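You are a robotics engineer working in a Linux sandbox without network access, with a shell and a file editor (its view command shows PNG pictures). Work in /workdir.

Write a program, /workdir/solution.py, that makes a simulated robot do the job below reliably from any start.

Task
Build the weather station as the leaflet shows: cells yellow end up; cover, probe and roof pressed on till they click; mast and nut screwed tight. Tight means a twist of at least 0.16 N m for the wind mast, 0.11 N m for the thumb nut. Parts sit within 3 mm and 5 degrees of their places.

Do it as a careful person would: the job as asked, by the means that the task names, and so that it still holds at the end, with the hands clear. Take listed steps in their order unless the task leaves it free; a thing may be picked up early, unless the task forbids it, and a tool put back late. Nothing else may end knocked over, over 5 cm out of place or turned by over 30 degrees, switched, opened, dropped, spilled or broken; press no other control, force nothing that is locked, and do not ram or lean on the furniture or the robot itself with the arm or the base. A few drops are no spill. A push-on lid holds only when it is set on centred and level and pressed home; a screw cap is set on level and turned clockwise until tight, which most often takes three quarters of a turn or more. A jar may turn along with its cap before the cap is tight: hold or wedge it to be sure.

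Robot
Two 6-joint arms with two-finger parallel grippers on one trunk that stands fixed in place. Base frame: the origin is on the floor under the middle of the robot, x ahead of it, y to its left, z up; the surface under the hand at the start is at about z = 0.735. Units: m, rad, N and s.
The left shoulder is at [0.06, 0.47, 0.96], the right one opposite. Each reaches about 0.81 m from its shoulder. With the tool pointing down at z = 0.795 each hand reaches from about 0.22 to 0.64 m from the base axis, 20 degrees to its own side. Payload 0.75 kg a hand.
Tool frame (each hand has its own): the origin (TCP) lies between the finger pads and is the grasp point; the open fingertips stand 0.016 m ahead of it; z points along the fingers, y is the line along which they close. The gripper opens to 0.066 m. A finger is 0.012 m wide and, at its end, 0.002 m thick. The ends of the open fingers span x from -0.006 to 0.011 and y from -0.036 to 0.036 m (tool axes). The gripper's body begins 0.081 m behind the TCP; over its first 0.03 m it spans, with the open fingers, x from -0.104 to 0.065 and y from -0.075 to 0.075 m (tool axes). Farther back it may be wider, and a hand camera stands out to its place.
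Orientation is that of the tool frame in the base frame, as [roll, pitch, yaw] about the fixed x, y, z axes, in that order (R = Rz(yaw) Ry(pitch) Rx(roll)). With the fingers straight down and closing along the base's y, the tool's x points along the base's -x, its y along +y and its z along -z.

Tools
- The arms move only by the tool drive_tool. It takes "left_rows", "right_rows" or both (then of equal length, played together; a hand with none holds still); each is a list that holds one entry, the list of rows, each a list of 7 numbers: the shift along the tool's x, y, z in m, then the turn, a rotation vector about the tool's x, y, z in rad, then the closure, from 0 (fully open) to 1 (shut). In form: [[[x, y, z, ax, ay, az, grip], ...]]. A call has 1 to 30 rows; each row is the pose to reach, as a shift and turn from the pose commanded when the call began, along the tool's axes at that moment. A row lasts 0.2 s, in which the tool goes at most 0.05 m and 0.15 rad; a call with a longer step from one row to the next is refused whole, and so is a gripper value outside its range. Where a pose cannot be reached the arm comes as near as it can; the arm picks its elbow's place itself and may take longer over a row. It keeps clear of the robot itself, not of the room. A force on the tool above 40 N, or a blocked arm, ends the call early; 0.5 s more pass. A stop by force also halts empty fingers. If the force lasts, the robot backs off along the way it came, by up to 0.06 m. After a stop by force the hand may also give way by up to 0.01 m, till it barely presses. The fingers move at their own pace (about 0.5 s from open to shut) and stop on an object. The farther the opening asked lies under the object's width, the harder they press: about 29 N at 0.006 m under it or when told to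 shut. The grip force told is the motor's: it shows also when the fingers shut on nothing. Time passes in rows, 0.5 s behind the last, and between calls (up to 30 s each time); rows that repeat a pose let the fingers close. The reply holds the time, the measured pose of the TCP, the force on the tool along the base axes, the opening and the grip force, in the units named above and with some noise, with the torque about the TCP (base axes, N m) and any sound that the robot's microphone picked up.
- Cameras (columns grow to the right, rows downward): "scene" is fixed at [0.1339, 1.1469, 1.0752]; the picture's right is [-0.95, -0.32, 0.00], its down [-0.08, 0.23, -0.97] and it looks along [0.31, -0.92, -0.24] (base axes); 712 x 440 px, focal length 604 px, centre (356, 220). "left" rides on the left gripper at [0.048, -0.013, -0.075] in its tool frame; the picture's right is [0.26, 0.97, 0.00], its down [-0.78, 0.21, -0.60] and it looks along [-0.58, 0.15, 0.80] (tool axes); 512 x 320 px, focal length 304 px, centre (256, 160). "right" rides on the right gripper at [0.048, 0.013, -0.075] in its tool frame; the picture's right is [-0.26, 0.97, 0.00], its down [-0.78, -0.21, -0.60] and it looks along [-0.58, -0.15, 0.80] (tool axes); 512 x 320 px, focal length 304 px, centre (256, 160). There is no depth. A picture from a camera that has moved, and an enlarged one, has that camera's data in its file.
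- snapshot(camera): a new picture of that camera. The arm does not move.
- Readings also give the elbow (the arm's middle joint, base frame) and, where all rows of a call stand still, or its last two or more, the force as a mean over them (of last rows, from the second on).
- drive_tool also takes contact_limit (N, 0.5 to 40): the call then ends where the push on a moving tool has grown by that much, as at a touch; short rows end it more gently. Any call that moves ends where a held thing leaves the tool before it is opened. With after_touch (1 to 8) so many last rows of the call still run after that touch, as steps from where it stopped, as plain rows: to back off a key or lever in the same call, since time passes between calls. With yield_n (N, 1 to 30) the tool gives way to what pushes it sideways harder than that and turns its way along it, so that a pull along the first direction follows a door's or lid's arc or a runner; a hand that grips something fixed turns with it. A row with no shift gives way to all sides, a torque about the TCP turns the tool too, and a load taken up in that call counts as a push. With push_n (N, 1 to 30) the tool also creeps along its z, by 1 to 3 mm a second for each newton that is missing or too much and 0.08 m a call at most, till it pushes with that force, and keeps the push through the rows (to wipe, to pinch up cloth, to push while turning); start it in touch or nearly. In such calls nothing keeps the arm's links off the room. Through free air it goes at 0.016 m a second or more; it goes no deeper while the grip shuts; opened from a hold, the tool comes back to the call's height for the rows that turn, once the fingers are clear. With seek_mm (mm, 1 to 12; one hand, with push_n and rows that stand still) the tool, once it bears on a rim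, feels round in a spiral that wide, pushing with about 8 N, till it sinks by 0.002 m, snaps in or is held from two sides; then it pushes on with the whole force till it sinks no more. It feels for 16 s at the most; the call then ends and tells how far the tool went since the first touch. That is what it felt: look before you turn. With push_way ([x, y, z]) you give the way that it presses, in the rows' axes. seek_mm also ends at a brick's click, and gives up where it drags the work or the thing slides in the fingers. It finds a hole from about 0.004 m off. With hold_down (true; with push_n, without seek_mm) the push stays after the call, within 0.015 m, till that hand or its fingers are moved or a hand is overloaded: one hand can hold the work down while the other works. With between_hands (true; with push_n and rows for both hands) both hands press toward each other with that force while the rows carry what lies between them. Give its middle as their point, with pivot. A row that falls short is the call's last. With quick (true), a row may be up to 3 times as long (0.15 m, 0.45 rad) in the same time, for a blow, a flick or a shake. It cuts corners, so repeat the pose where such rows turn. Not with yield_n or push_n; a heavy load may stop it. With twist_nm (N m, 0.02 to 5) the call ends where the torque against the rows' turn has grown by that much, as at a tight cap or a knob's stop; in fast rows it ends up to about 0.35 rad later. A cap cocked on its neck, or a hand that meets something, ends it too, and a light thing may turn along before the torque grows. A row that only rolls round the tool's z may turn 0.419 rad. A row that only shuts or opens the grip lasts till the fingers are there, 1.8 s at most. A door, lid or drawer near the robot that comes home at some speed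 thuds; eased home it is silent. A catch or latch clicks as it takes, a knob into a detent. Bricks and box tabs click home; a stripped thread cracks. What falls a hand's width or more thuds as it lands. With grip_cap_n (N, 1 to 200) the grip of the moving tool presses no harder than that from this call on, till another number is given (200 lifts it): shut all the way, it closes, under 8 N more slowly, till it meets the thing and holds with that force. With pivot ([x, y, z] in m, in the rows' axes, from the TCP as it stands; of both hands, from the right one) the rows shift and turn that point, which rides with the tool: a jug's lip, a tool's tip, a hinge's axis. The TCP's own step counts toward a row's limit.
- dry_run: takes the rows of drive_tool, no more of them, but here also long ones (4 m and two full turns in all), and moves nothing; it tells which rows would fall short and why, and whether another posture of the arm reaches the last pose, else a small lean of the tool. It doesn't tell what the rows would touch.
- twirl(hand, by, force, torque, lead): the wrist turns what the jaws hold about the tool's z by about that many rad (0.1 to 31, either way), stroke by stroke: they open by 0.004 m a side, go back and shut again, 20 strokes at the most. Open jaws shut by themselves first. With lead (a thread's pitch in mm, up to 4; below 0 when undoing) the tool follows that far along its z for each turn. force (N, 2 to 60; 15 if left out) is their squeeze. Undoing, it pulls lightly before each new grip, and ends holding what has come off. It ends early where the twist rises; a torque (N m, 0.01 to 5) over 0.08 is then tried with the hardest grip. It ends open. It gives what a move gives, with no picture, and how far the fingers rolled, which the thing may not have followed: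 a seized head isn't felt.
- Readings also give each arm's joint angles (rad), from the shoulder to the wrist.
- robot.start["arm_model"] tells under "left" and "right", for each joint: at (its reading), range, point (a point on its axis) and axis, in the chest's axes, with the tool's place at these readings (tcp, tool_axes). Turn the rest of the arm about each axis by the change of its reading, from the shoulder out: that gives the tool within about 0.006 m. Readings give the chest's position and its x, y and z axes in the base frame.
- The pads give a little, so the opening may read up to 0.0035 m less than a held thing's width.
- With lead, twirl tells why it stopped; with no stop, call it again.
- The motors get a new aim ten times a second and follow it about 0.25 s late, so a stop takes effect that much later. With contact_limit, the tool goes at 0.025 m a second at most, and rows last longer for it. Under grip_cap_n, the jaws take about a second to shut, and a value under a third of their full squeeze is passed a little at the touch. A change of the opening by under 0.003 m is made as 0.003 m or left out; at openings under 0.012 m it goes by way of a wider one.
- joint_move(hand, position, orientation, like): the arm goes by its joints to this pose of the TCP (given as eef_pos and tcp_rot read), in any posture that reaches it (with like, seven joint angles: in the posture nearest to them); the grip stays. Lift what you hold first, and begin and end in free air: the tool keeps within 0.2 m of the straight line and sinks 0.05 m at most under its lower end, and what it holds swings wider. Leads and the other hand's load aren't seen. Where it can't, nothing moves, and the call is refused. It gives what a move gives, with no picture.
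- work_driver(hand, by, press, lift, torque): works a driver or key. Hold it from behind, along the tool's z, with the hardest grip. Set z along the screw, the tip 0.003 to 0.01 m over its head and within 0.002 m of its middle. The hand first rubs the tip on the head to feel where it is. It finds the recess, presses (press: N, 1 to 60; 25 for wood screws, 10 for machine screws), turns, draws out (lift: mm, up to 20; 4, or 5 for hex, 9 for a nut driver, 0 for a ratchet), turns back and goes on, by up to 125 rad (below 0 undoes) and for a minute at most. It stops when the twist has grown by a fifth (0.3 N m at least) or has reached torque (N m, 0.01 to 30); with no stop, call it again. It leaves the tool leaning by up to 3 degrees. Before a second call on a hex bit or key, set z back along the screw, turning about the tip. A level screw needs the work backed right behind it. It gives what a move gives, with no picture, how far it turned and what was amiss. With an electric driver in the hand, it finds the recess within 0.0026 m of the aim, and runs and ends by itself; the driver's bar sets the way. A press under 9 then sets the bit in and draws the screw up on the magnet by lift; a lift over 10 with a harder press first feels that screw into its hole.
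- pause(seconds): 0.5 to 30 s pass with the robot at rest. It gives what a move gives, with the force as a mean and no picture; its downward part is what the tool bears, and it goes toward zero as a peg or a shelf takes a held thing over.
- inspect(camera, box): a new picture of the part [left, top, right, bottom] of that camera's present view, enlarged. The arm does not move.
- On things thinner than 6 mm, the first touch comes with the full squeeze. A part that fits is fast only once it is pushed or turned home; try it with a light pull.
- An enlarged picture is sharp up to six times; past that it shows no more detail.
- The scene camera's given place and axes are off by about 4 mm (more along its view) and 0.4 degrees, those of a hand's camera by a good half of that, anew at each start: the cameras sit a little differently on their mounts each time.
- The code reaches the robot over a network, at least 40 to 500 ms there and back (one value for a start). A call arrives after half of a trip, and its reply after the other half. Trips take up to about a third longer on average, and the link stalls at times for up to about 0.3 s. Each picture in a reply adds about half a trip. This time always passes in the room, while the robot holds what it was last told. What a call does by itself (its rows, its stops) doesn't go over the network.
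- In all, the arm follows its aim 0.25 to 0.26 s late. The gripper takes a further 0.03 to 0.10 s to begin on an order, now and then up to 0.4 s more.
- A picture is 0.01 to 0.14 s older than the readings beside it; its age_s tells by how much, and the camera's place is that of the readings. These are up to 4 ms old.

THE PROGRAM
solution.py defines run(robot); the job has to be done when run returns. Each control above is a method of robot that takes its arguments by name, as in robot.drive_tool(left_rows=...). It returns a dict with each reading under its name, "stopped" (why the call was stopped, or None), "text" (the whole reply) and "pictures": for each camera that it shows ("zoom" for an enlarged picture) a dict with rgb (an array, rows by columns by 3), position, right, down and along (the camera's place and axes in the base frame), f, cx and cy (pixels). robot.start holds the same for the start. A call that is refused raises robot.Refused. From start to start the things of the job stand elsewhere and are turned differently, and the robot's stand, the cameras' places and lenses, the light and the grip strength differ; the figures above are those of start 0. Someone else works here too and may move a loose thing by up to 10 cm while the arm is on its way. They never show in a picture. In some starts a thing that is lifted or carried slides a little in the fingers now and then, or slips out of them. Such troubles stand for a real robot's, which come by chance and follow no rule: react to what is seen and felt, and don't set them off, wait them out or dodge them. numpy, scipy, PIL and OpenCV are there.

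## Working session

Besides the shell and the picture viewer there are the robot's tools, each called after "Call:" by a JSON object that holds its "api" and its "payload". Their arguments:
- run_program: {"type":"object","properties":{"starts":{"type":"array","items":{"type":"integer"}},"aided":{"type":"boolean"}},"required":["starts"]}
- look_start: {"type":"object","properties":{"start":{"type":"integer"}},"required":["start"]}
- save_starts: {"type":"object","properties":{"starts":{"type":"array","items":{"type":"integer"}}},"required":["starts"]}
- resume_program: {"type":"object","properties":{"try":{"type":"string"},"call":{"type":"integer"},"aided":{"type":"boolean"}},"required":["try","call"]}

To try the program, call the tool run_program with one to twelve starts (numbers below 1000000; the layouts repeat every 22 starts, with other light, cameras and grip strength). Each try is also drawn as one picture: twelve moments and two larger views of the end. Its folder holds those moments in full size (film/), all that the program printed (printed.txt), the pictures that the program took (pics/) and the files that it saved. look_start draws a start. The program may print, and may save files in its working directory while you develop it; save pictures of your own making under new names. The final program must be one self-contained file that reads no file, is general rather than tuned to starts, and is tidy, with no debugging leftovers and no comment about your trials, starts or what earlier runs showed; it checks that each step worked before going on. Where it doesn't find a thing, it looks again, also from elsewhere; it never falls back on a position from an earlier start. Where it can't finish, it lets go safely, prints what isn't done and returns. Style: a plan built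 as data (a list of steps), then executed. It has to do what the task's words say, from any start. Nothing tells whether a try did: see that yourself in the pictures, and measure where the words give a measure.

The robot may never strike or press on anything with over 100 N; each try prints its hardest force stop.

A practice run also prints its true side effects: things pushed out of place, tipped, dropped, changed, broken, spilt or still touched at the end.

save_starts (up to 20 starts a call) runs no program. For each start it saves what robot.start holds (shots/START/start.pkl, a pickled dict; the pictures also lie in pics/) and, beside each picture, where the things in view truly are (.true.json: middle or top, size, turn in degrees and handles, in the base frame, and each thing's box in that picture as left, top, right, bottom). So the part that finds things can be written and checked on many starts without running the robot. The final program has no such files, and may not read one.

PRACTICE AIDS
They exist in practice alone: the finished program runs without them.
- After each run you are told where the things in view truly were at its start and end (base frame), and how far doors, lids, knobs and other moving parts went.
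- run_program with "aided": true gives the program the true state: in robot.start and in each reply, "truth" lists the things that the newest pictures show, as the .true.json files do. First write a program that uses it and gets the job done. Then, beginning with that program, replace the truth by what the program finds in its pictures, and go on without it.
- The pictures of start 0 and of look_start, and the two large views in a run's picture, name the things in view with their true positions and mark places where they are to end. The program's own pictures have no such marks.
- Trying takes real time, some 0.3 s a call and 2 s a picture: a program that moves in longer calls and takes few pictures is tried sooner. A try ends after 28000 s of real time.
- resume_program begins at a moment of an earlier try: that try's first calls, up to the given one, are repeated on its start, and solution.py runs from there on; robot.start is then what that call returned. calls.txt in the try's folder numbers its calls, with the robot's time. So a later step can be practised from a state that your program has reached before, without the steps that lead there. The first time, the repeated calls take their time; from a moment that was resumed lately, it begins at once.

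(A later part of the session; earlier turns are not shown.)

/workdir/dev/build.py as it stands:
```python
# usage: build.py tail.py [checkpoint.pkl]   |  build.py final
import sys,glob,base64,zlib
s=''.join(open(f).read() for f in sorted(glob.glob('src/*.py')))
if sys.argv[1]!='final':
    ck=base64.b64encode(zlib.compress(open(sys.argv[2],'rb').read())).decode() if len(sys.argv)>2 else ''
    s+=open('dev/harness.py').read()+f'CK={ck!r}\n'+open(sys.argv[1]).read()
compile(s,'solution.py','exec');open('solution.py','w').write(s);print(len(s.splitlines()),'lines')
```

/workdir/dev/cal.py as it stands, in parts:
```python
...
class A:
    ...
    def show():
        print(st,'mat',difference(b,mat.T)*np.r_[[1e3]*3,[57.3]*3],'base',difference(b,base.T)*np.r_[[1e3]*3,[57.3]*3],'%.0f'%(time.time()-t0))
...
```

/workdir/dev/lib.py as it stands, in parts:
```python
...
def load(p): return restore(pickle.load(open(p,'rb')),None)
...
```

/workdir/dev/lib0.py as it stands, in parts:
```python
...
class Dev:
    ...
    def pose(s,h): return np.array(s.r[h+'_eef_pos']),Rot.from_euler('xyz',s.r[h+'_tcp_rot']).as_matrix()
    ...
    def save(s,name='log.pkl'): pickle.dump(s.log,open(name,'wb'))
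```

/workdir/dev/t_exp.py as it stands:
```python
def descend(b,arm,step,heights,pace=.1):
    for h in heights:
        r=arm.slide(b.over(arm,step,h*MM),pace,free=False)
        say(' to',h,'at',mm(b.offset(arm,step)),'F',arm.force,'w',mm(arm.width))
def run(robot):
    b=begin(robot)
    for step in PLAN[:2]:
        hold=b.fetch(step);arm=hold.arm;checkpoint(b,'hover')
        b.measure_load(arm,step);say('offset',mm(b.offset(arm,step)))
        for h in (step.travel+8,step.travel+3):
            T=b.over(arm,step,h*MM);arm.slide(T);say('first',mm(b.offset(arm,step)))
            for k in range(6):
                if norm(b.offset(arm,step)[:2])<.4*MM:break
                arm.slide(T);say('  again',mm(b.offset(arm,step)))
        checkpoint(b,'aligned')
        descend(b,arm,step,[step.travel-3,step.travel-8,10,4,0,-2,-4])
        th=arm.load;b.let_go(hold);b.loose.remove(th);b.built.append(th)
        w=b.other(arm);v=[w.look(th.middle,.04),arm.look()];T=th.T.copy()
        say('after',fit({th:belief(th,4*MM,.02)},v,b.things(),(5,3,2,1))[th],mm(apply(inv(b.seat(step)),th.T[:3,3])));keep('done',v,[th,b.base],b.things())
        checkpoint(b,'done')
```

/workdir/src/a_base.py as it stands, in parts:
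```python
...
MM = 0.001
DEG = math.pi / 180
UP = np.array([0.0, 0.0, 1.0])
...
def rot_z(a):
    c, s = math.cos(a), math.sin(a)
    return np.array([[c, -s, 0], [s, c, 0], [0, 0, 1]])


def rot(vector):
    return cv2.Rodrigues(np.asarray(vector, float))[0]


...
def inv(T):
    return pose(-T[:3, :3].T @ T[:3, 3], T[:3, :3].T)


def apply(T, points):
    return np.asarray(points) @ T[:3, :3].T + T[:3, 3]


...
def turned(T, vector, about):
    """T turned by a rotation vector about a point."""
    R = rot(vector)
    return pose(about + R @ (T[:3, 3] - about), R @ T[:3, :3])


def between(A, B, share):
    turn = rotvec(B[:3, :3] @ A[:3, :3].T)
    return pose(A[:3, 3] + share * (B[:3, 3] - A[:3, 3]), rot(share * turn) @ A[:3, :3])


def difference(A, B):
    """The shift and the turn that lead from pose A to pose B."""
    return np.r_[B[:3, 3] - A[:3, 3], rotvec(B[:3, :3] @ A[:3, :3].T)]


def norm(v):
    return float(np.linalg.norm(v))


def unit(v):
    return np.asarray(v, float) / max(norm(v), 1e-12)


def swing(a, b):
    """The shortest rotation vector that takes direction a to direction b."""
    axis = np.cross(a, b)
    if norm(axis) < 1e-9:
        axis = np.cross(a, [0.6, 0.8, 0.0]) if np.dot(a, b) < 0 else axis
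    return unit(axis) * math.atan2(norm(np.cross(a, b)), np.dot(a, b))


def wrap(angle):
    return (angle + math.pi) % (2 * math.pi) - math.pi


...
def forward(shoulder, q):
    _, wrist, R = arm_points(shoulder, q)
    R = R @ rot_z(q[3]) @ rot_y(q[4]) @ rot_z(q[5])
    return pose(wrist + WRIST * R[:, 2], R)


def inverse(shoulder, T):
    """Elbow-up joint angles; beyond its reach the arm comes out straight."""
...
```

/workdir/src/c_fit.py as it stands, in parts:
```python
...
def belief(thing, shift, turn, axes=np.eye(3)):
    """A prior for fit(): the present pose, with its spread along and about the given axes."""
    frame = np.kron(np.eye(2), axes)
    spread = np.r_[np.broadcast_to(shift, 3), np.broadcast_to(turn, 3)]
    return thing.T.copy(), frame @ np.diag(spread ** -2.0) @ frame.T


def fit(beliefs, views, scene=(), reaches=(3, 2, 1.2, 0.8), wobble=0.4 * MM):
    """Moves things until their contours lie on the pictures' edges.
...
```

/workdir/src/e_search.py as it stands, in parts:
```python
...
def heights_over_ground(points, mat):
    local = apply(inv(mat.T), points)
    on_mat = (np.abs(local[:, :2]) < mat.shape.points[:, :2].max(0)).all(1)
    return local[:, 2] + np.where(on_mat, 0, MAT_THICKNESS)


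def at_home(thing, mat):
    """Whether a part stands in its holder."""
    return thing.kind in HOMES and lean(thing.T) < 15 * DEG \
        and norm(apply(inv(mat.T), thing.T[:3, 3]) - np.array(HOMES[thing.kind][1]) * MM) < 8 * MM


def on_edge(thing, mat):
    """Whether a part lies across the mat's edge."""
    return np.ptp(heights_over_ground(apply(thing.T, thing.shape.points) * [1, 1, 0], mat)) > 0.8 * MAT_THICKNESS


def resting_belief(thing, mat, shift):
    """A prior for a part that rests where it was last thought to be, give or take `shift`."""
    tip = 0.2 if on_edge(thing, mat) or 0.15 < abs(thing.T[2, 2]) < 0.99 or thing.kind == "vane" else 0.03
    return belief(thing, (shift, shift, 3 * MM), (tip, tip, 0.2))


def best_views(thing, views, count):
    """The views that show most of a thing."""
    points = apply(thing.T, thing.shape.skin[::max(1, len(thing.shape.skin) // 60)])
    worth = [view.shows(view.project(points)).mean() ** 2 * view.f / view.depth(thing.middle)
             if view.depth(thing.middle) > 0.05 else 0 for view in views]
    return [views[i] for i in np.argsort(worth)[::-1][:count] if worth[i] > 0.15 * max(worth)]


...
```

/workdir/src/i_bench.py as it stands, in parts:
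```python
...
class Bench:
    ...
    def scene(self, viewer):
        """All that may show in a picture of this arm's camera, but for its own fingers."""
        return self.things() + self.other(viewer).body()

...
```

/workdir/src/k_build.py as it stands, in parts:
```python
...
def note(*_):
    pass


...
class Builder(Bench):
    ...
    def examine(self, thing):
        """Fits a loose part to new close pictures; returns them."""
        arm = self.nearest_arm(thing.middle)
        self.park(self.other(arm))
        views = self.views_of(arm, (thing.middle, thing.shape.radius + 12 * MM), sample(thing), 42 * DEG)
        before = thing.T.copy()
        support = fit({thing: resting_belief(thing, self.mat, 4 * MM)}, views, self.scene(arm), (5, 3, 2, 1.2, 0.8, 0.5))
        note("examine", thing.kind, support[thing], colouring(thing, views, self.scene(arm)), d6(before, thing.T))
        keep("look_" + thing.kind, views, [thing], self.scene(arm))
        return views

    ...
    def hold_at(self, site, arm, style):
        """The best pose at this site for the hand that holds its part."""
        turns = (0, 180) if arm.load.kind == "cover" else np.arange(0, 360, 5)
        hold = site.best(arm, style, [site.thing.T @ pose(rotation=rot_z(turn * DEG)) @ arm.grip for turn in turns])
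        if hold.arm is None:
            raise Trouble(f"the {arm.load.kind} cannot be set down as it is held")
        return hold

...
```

View /workdir/pics/a.png

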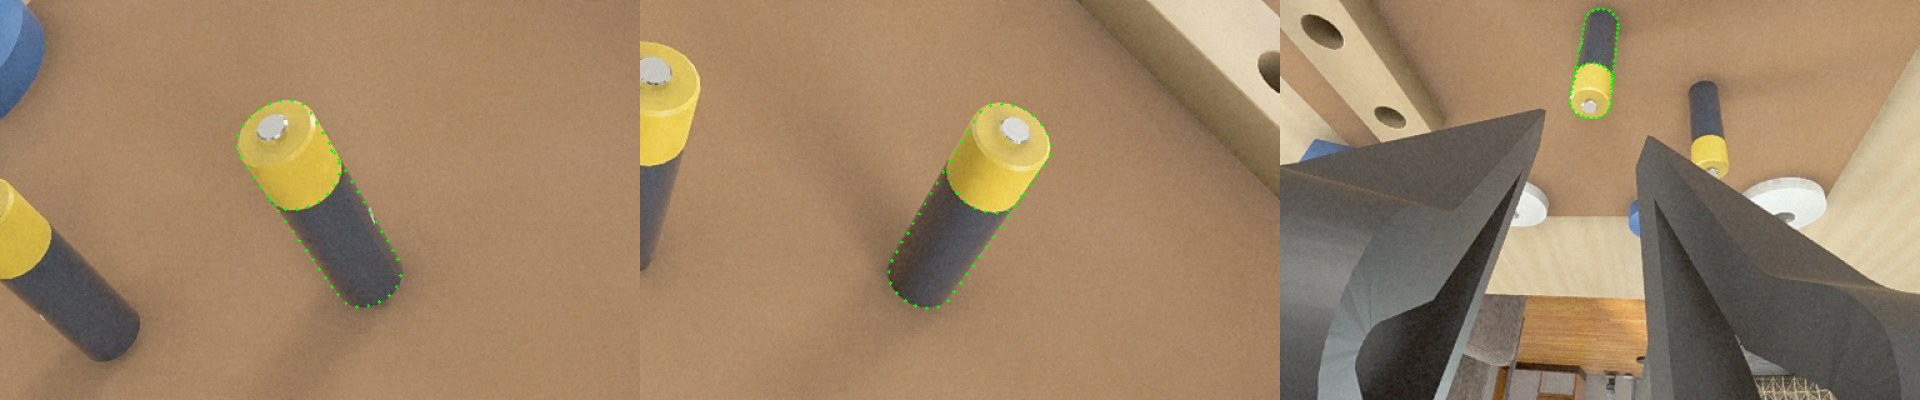

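```bash
cd /workdir && python3 - <<'E'
s=open('src/k_build.py').read()
s=s.replace("pose(rotation=rot_z(turn * DEG)) @ arm.grip for turn in turns])","pose(rotation=rot_z(turn * DEG)) @ inv(arm.grip) for turn in turns])")
s=s.replace("support = fit({thing: resting_belief(thing, self.mat, 4 * MM)}, views,","fit({thing: resting_belief(thing, self.mat, 4 * MM)}, views, self.scene(arm), (6, 4, 2.5, 1.5))\n        support = fit({thing: grounded_belief(thing, self.mat)}, views,")
s=s.replace("(5, 3, 2, 1.2, 0.8, 0.5))\n        note(\"examine\"","(2, 1.2, 0.8, 0.5))\n        note(\"examine\"")
open('src/k_build.py','w').write(s)
s=open('src/e_search.py').read()
s=s.replace('''def best_views(''','''def grounded_belief(thing, mat):
    """A prior for a part that has been fitted roughly; one that seems to rest squarely is first set so."""
    up = thing.T[2, :3]
    square = np.eye(3)[np.argmax(np.abs(up))] * np.sign(up[np.argmax(np.abs(up))])
    if thing.kind != "cover" and abs(square[2]) < 0.5:
        square = unit(up * [1, 1, 0])
    if on_edge(thing, mat) or thing.kind == "vane" or at_home(thing, mat) or square @ up < math.cos(3.5 * DEG):
        return resting_belief(thing, mat, 2 * MM)
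    thing.T = turned(thing.T, swing(thing.T[:3, :3] @ square, UP), thing.middle)
    thing.T[2, 3] -= heights_over_ground(apply(thing.T, thing.shape.points), mat).min()
    return belief(thing, (2 * MM, 2 * MM, 0.8 * MM), (0.003, 0.003, 0.1))


def best_views(''')
open('src/e_search.py','w').write(s)
E
cat > dev/show.py <<'E'
# show.py run pattern... -> pics/a.png (one row per overlay file)
import sys,glob,numpy as np
from PIL import Image,ImageDraw
run=glob.glob(f'runs/{sys.argv[1]}*')[0];fs=sorted(f for p in sys.argv[2:] for f in glob.glob(f'{run}/o*{p}*.jpg'))
tiles=[]
for f in fs:
    a=Image.open(f)
    for k in range(a.width//640):
        t=a.crop((640*k,0,640*k+640,400));ImageDraw.Draw(t).text((4,4),f.split('/')[-1][:-4],fill=(255,0,255));tiles.append(t)
cols=3 if len(tiles)<=9 else 4;w=560 if cols==3 else 450;h=w*5//8;rows=-(-len(tiles)//cols)
out=Image.new('RGB',(w*min(cols,len(tiles)),h*rows))
for i,t in enumerate(tiles):out.paste(t.resize((w,h),Image.LANCZOS),(i%cols*w,i//cols*h))
out.save('pics/a.png');print(len(tiles),'tiles')
E
python3 dev/build.py dev/t_exp.py runs/013_start3/ck83.pkl
```

```text
1836 lines
```

Call:
{"api": "resume_program", "payload": {"try": "013_start3", "call": 83}}

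```text
start 3: the program ran to its end; ended at 389 s after 97 calls; force stops 0; side effects: none; picture: runs/015_start3/film.png
truly, at the start (base frame, m): penlight cell middle [0.518, 0.328, 0.769], turned -157.0 degrees; penlight cell middle [0.474, 0.366, 0.769], turned -62.0 degrees; shield louvre middle [0.447, 0.087, 0.75], turned -163.0 degrees; shield louvre middle [0.418, 0.461, 0.75], turned 91.0 degrees; shield louvre middle [0.601, 0.455, 0.75], turned 52.0 degrees; shield louvre middle [0.446, 0.201, 0.75], turned 16.0 degrees; rain tube middle [0.479, -0.199, 0.779], turned 137.0 degrees; rain funnel middle [0.494, -0.323, 0.76], turned -20.0 degrees; cup rotor middle [0.691, -0.322, 0.759], turned 17.0 degrees; spacer ring middle [0.588, -0.214, 0.748], turned 78.0 degrees; wind vane middle [0.645, -0.126, 0.764], turned -90.0 degrees; cell cover middle [0.692, 0.418, 0.758], turned -114.0 degrees; temperature probe middle [0.63, 0.265, 0.786], turned -90.0 degrees; shield roof middle [0.492, 0.474, 0.753], turned -70.0 degrees; wind mast middle [0.54, -0.175, 0.834], turned -90.0 degrees; thumb nut middle [0.509, -0.417, 0.743], turned -78.0 degrees
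truly, at the end (base frame, m): penlight cell middle [0.539, 0.095, 0.795], turned 94.0 degrees; penlight cell middle [0.539, 0.076, 0.795], turned 122.0 degrees; shield louvre middle [0.447, 0.087, 0.75], turned -163.0 degrees; shield louvre middle [0.418, 0.461, 0.75], turned 91.0 degrees; shield louvre middle [0.601, 0.455, 0.75], turned 52.0 degrees; shield louvre middle [0.446, 0.201, 0.75], turned 16.0 degrees; rain tube middle [0.479, -0.199, 0.779], turned 137.0 degrees; rain funnel middle [0.494, -0.323, 0.76], turned -20.0 degrees; cup rotor middle [0.691, -0.322, 0.759], turned 17.0 degrees; spacer ring middle [0.588, -0.214, 0.748], turned 78.0 degrees; wind vane middle [0.645, -0.126, 0.764], turned -90.0 degrees; cell cover middle [0.692, 0.418, 0.758], turned -114.0 degrees; temperature probe middle [0.63, 0.265, 0.786], turned -90.0 degrees; shield roof middle [0.492, 0.474, 0.753], turned -70.0 degrees; wind mast middle [0.54, -0.175, 0.834], turned -90.0 degrees; thumb nut middle [0.509, -0.417, 0.743], turned -78.0 degrees
```

```bash
cd /workdir && cat runs/015_start3/log.txt; python3 dev/show.py 015 hover done
```

```text
examine cell (0.9328859060402684, 139) 0.81 [-1.1 -2.  -0.7]mm [-0.7  0.5  0.9]deg
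hold left 20.00 Style(tilt=0.3490658503988659, roll=0, span=14, low=36, azimuth=None, along=None, endwise=False) 0.14 direct
pre (0.868421052631579, 66) 0.73 [-0.1  0.1  0.3]mm [ 0.1  0.1 -0. ]deg
near [ 0.6  4.7 -0.9] [-0.6  0.2  0.3]
at [-0.7  1.  -2.4] [-0.6 -0.3 -0.5] [-0.6 -0.4 -0.5]mm [ 0.1  0.1 -0.2]deg
width 12.70 14 [-0.5 -0.1 -0.5]mm [ 0.1  0.1 -0.1]deg
lifted 12.70
== checkpoint 100 hover t=42
measure (0.865546218487395, 103) (0.8493150684931506, 62) in hand [-0.6  0.3  0. ]mm [-0.7 -0.4 -0.1]deg base [-0.5  0.3 -0.2]mm [ 0. -0. -0.]deg host [-0.5  0.3 -0.2]mm [ 0. -0. -0.]deg
offset [-1.7  1.  43.6]
first [-2.   0.5 39.7]
  again [-0.9  0.7 43.7]
  again [-0.8 -0.2 37.5]
  again [-0.   1.7 40.9]
  again [ 2.2  1.4 45.1]
  again [-1.2 -0.2 37.5]
  again [ 0.1 -0.8 40.2]
first [-0.4 -1.1 33.5]
  again [-0.8  0.7 36.3]
  again [-0.6  0.6 36.3]
  again [ 0.2 -0.9 33.1]
  again [ 0.6 -0.  34.4]
  again [ 1.3  1.8 36.7]
  again [ 0.4  1.8 37.1]
== checkpoint 122 aligned t=88
 to 29 at [ 0.2  1.4 33.1] F [-9.7  7.3  4.5] w 12.70
 to 24 at [ 0.6  2.1 33. ] F [-3.2  2.5  9.8] w 12.70
 to 10 at [ 0.9 -0.  14.9] F [-0.4 -0.4  4.8] w 12.70
 to 4 at [ 1.  -0.2  5.3] F [-13.6   8.    1.4] w 12.70
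 to 0 at [1.2 0.1 3.6] F [-2.   1.1  3.8] w 12.70
 to -2 at [ 1.1 -0.   0.8] F [-1.7  0.   3.3] w 12.70
 to -4 at [ 1.1 -0.2 -0.2] F [ 0.8 -1.4  4.8] w 12.70
after (0.9154929577464789, 65) [ 0.1 -1.8 -0.4]
== checkpoint 133 done t=131
examine cell (0.9194630872483222, 137) 0.80 [-0.1 -1.6 -1. ]mm [-0.7  0.1  3.1]deg
hold left 20.00 Style(tilt=0.3490658503988659, roll=0, span=14, low=36, azimuth=None, along=None, endwise=False) 0.14 direct
pre (0.8552631578947368, 65) 0.61 [-0.1 -0.1  0.4]mm [-0.   0.1  0. ]deg
near [-0.6  0.8 -1.2] [ 0.4 -0.9 -0. ]
at [ 0.9  0.6 -0.8] [-0.4 -0.4  0.6] [-0.4 -0.4  0.6]mm [-0.1  0.1  0.1]deg
width 13.00 14 [-0.6 -0.3  0.5]mm [-0.1  0.1  0.1]deg
lifted 13.00
== checkpoint 151 hover t=177
measure (0.8333333333333334, 85) (0.9506172839506173, 77) in hand [ 0.6  0.5 -0.6]mm [-0.6  0.6  0.3]deg base [-0.2  0.  -0.1]mm [-0.  0.  0.]deg host [-0.2  0.  -0.1]mm [-0.  0.  0.]deg
offset [-3.4  0.4 50. ]
first [-1.5  0.2 39.5]
  again [-1.6  1.4 40.9]
  again [-2.   0.6 39.4]
  again [-0.7 -0.2 39.5]
  again [-0.2  0.  39.8]
first [-0.2 -1.1 33.2]
  again [ 0.2 -1.  34.7]
  again [ 1.1  0.6 36.9]
  again [ 1.1 -0.4 35.3]
  again [ 1.1 -0.4 34.8]
  again [ 1.1 -0.4 34.8]
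  again [ 0.4  0.7 34.8]
== checkpoint 169 aligned t=215
 to 29 at [-0.2 -0.9 29.7] F [0.9 0.1 4.5] w 13.10
 to 24 at [-0.7 -0.8 24.2] F [ 2.4 -0.8  4.8] w 13.10
 to 10 at [-0.2 -0.9 11.2] F [ 1.3 -1.9  5. ] w 13.10
 to 4 at [-0.2 -1.1  5.8] F [ 0.5 -0.4  4.1] w 13.10
 to 0 at [ 0.1 -1.2  2.1] F [-1.8  0.5  4.3] w 13.10
 to -2 at [-0.1 -1.   0.2] F [ 1.4 -1.2  4.9] w 13.10
 to -4 at [ 0.1 -1.2 -0.8] F [ 3.1 -2.3  5.2] w 13.10
after (0.9384615384615385, 61) [-0.7 -1.7  0.6]
== checkpoint 180 done t=258
10 tiles
```

View /workdir/pics/a.png

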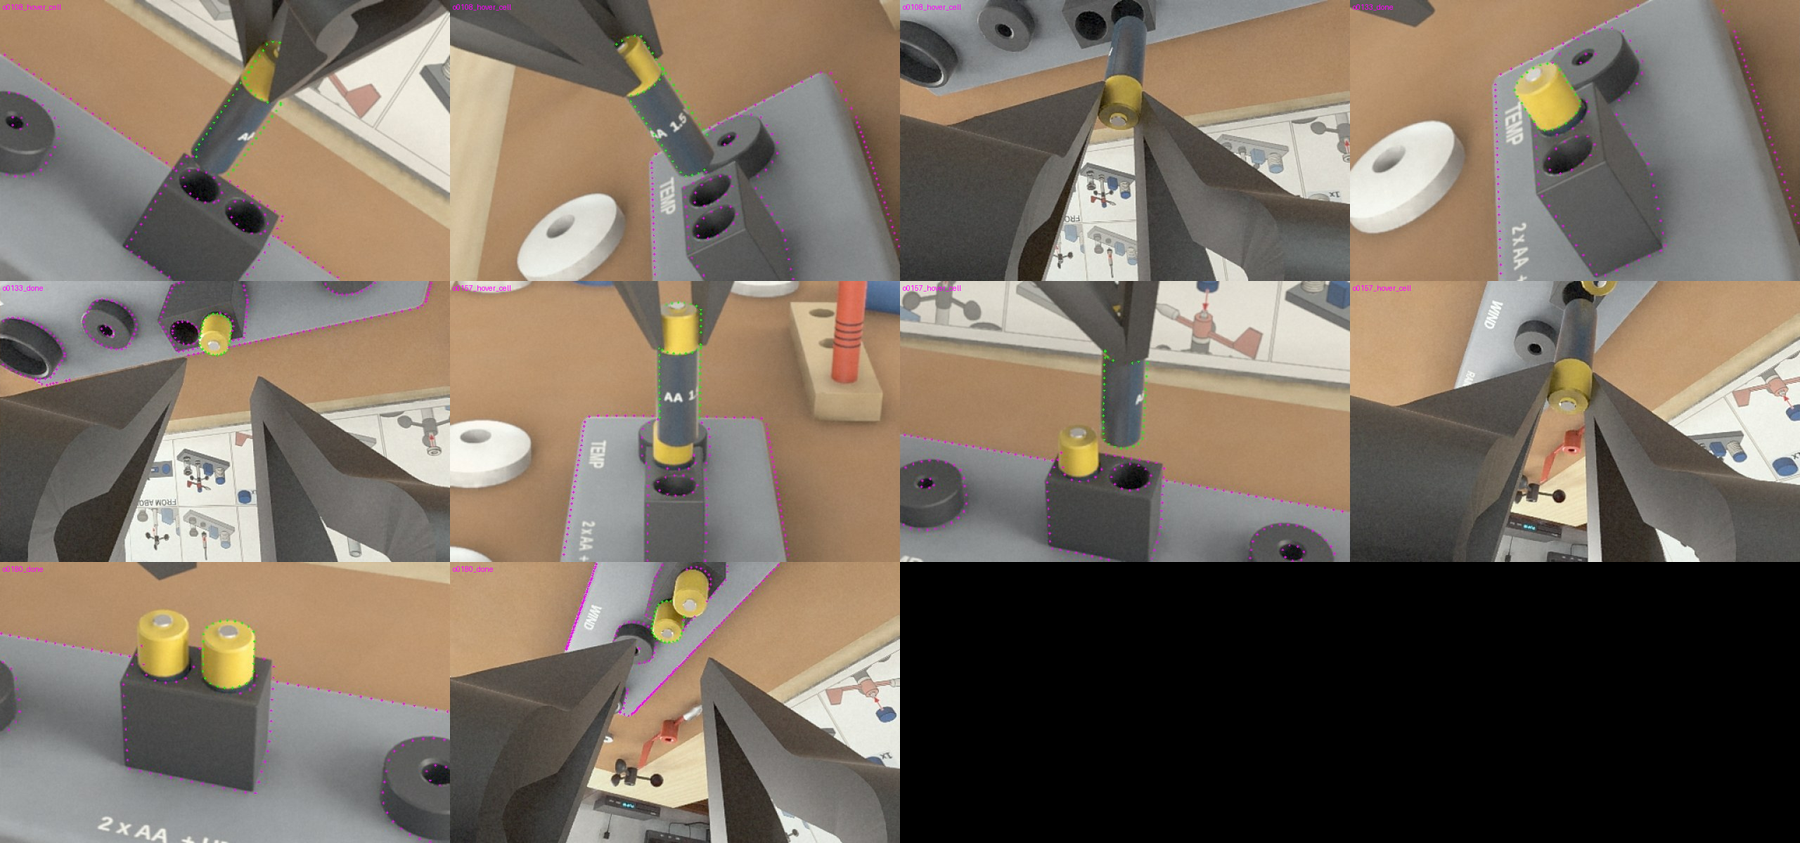

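```bash
cd /workdir && cat > /tmp/q.py <<'E'
import pickle,numpy as np
exec(open('src/a_base.py').read())
np.set_printoptions(suppress=True,precision=2,linewidth=200)
L=pickle.load(open('runs/011_start1/log.pkl','rb'));sh=np.array([.06,.47,.96])
reps={'rpy':(lambda R:Rotation.from_matrix(R).as_euler('xyz')),'rotvec':rotvec,'quat':lambda R:Rotation.from_matrix(R).as_quat(canonical=True)}
for a in (L[0],L[3],L[4]):
  C=[forward(sh,c) for c in a[:,:6]]
  T=C[0];J=np.array([(inverse(sh,pose(T[:3,3],rot(d*1e-4)@T[:3,:3]))-a[0,:6])/1e-4 for d in np.eye(3)]).T
  W=np.linalg.solve(J[3:],(a[:,9:12]-a[:,3:6]).T).T;W-=W.mean(0);print('sd',W.std(0)*1e3)
  for name,f in reps.items():
    X=np.array([f(T[:3,:3]) for T in C]);D=np.array([f(rot(w)@T[:3,:3]) for w,T in zip(W,C)])-X;D=wrap(D)
    out=[]
    for k in range(X.shape[1]):
        qs=np.geomspace(.002,.03,600);x=np.unwrap(X[:,k]);p=[abs((D[:,k]*np.exp(2j*np.pi*x/q)).mean())/D[:,k].std() for q in qs];out.append(f'{qs[np.argmax(p)]:.4f}:{max(p):.2f}')
    print('  ',name,out)
E
python3 /tmp/q.py
```

```text
sd [2.49 1.91 3.68]
   rpy ['0.0051:0.35', '0.0027:0.33', '0.0022:0.39']
   rotvec ['0.0028:0.35', '0.0022:0.37', '0.0048:0.29']
   quat ['0.0067:0.29', '0.0032:0.40', '0.0020:0.24', '0.0026:0.36']
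sd [2.86 2.38 2.33]
   rpy ['0.0145:0.44', '0.0033:0.35', '0.0067:0.39']
   rotvec ['0.0020:0.38', '0.0022:0.42', '0.0300:0.32']
   quat ['0.0039:0.25', '0.0025:0.30', '0.0022:0.38', '0.0066:0.36']
sd [3.22 2.44 3.25]
   rpy ['0.0022:0.41', '0.0026:0.37', '0.0078:0.36']
   rotvec ['0.0032:0.37', '0.0032:0.31', '0.0021:0.40']
   quat ['0.0020:0.43', '0.0100:0.44', '0.0039:0.40', '0.0200:0.41']
```

```bash
cd /workdir && cat > /tmp/q.py <<'E'
import pickle,numpy as np
exec(open('src/a_base.py').read())
np.set_printoptions(suppress=True,precision=1,linewidth=200,floatmode='fixed')
L=pickle.load(open('runs/011_start1/log.pkl','rb'));sh=np.array([.06,.47,.96])
M=pickle.load(open('runs/012_start1/log.pkl','rb'));M=np.c_[M[:,:6],M[:,12:18]]
def sim(a,tp,tr,sub,comb):
    C=[forward(sh,c) for c in a[:,:6]];cur=C[0];out=[a[0,:6]]
    for A,B in zip(C,C[1:]):
        for s in range(1,sub+1):
            T=between(A,B,s/sub);d=difference(cur,T)
            if (norm(d[:3])>tp or norm(d[3:])>tr) if not comb else math.hypot(norm(d[:3])/tp,norm(d[3:])/tr)>1:cur=T
        out.append(inverse(sh,cur))
    r=(a[:,6:12]-np.array(out))[:,3:];return r.std(0)*1e3
for a in (L[0],L[3],L[4],M):
    res=sorted((sum(sim(a,tp,tr,sub,comb)),tp,tr,sub,comb) for tp in(1e-5,.0005,.001,.002,.003,1) for tr in(.003,.005,.01,.02,1) for sub in(1,2,4) for comb in(0,))
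    print('none',sim(a,1e-9,1e-9,1,0),[(round(r[0],1),)+r[1:4] for r in res[:4]])
a=M
for n in range(1,len(a)):
    dc=difference(forward(sh,a[n-1,:6]),forward(sh,a[n,:6]))*1e3;dm=difference(forward(sh,a[n-1,6:12]),forward(sh,a[n,6:12]))*1e3
    print(n,'cmd',dc,'got',dm,'dq',(a[n,6:12]-a[n-1,6:12])*1e3)
E
python3 /tmp/q.py
```

```text
none [5.9 3.8 6.2] [(np.float64(15.8), 0.003, 0.005, 4), (np.float64(15.9), 0.001, 0.02, 1), (np.float64(15.9), 0.001, 1, 1), (np.float64(15.9), 0.002, 0.005, 4)]
none [5.1 4.5 4.8] [(np.float64(13.7), 0.003, 0.01, 4), (np.float64(13.9), 0.002, 0.01, 4), (np.float64(13.9), 0.003, 0.005, 4), (np.float64(13.9), 0.002, 0.005, 4)]
none [5.7 2.9 6.5] [(np.float64(14.1), 0.002, 0.01, 4), (np.float64(14.1), 1, 0.01, 4), (np.float64(14.2), 0.002, 0.02, 4), (np.float64(14.2), 0.002, 1, 4)]
none [5.2 3.7 5.9] [(np.float64(12.9), 0.002, 0.01, 2), (np.float64(13.1), 0.002, 0.005, 2), (np.float64(13.1), 0.002, 0.01, 1), (np.float64(13.5), 0.002, 0.003, 2)]
1 cmd [ 0.4 -0.1  0.2 -2.8  1.4  5.3] got [-0.1 -0.1 -0.7  0.2 -0.1 -0.2] dq [-0.3  1.1  0.7 -1.6 -1.5  2.1]
2 cmd [ 0.8 -0.2  0.4 -4.3  0.5  7.5] got [-0.5  0.0 -2.7 -0.4  6.6  3.0] dq [ 0.0  4.7  0.6 -2.8 -0.2 -1.7]
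3 cmd [-0.4  0.2 -0.3  4.3 -2.1 -6.4] got [ 0.5 -0.1  0.5  0.4 -3.7 -0.5] dq [-0.3 -0.4 -0.3  0.2 -2.4  1.9]
4 cmd [-0.4  0.1 -0.2  2.8 -1.4 -5.3] got [ 0.4  0.0  0.1  0.7 -3.3 -1.5] dq [ 0.1  0.1 -0.2 -0.6 -1.6  3.8]
5 cmd [-0.4  0.1 -0.2  2.2 -0.3 -3.8] got [-0.5 -0.2 -0.3  1.3  0.3 -6.3] dq [ 0.2  0.8 -0.8 -0.9  4.1  6.0]
6 cmd [-0.8  0.0 -0.3  0.9  3.6 -1.9] got [-0.1  0.2 -0.2  1.4 -2.5 -3.1] dq [ 0.1 -0.4  1.3 -1.0 -0.8  5.6]
7 cmd [-0.4  0.3 -0.3  1.8  2.3 -0.2] got [-0.9  0.9 -3.1  6.7  8.9  1.7] dq [ -0.3   4.1  -0.4  12.2   3.5 -13.4]
8 cmd [-0.8 -0.3 -0.1 -0.9  2.9 -2.8] got [0.0 0.0 0.0 0.0 0.0 0.0] dq [0.0 0.0 0.0 0.0 0.0 0.0]
9 cmd [-0.8 -0.5  0.0 -2.4  3.7 -1.8] got [-1.5 -0.7 -0.1 -2.3  6.1 -6.7] dq [ 0.3  0.2 -0.6 -5.4  9.3  5.7]
10 cmd [ 0.8  0.5 -0.0  1.8 -2.5  3.3] got [-0.2 -0.2  0.3 -0.2 -1.1 -3.2] dq [ 0.1 -0.4  0.0 -2.0  1.3  4.7]
11 cmd [ 0.8  0.5 -0.0  3.6 -5.9 -1.3] got [ 1.0  0.2  0.1  0.3 -4.9  3.7] dq [-0.3 -0.1  0.7  0.3 -6.8 -0.4]
12 cmd [ 0.4 -0.3  0.3 -3.7  1.0  4.8] got [0.0 0.0 0.0 0.0 0.0 0.0] dq [0.0 0.0 0.0 0.0 0.0 0.0]
13 cmd [ 0.4 -0.1  0.2 -2.8  1.4  5.3] got [ 0.3  0.6 -1.5 -1.7  9.0 13.7] dq [  0.1   2.3  -0.0   4.4  -2.2 -18.9]
14 cmd [ 0.8 -0.2  0.4 -4.3  0.5  7.5] got [ 0.0 -0.0 -0.0 -1.0  1.4  2.4] dq [-0.0 -0.0  0.1 -0.3 -0.3 -2.6]
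15 cmd [-0.4  0.1 -0.2  2.2 -0.3 -3.8] got [ 0.0  0.3 -0.2  2.1 -0.8 -1.2] dq [ 0.1  0.1 -0.1  3.0  0.1 -0.4]
16 cmd [ 0.9  0.1 -0.7 -0.0 -0.0  0.0] got [ 0.1  0.2 -0.2  1.0  0.9  0.1] dq [ 0.3  0.5 -0.8  2.4  1.0 -2.1]
17 cmd [-0.9 -0.5  0.2  0.0 -0.0 -0.0] got [ 0.0  0.0  0.0  0.0 -0.1 -0.0] dq [-0.0 -0.0  0.0  0.0 -0.1  0.0]
18 cmd [-1.0 -0.2 -0.2  0.0  0.0 -0.0] got [ 0.1 -0.2  0.1 -1.1 -0.7  0.3] dq [-0.1  0.2 -0.1 -2.1 -0.9  1.5]
19 cmd [ 0.5  0.2  0.4 -0.0  0.0  0.0] got [0.0 0.0 0.0 0.0 0.0 0.0] dq [0.0 0.0 0.0 0.0 0.0 0.0]
20 cmd [-0.7 -0.1  0.8  0.0 -0.0 -0.0] got [-0.0  0.0 -0.0  0.0  0.0 -0.0] dq [-0.0  0.0 -0.0  0.1  0.0 -0.1]
21 cmd [ 1.5 -1.3  1.5 -0.0  0.0  0.0] got [-0.5  0.2 -0.5  2.3  3.9  3.5] dq [ -0.9  -0.3   0.4   7.5   0.7 -11.2]
22 cmd [ 1.3  0.8  0.3  0.0  0.0 -0.0] got [ 0.2 -0.7  1.1 -1.0 -0.7 -1.5] dq [-0.6 -0.4 -3.0  1.3  2.4 -1.5]
23 cmd [-0.3  1.5  2.0 -0.0 -0.0  0.0] got [-0.8  0.4 -0.6  2.7  3.5 -4.5] dq [ 0.8  0.3 -0.3  3.3  6.0  0.3]
```

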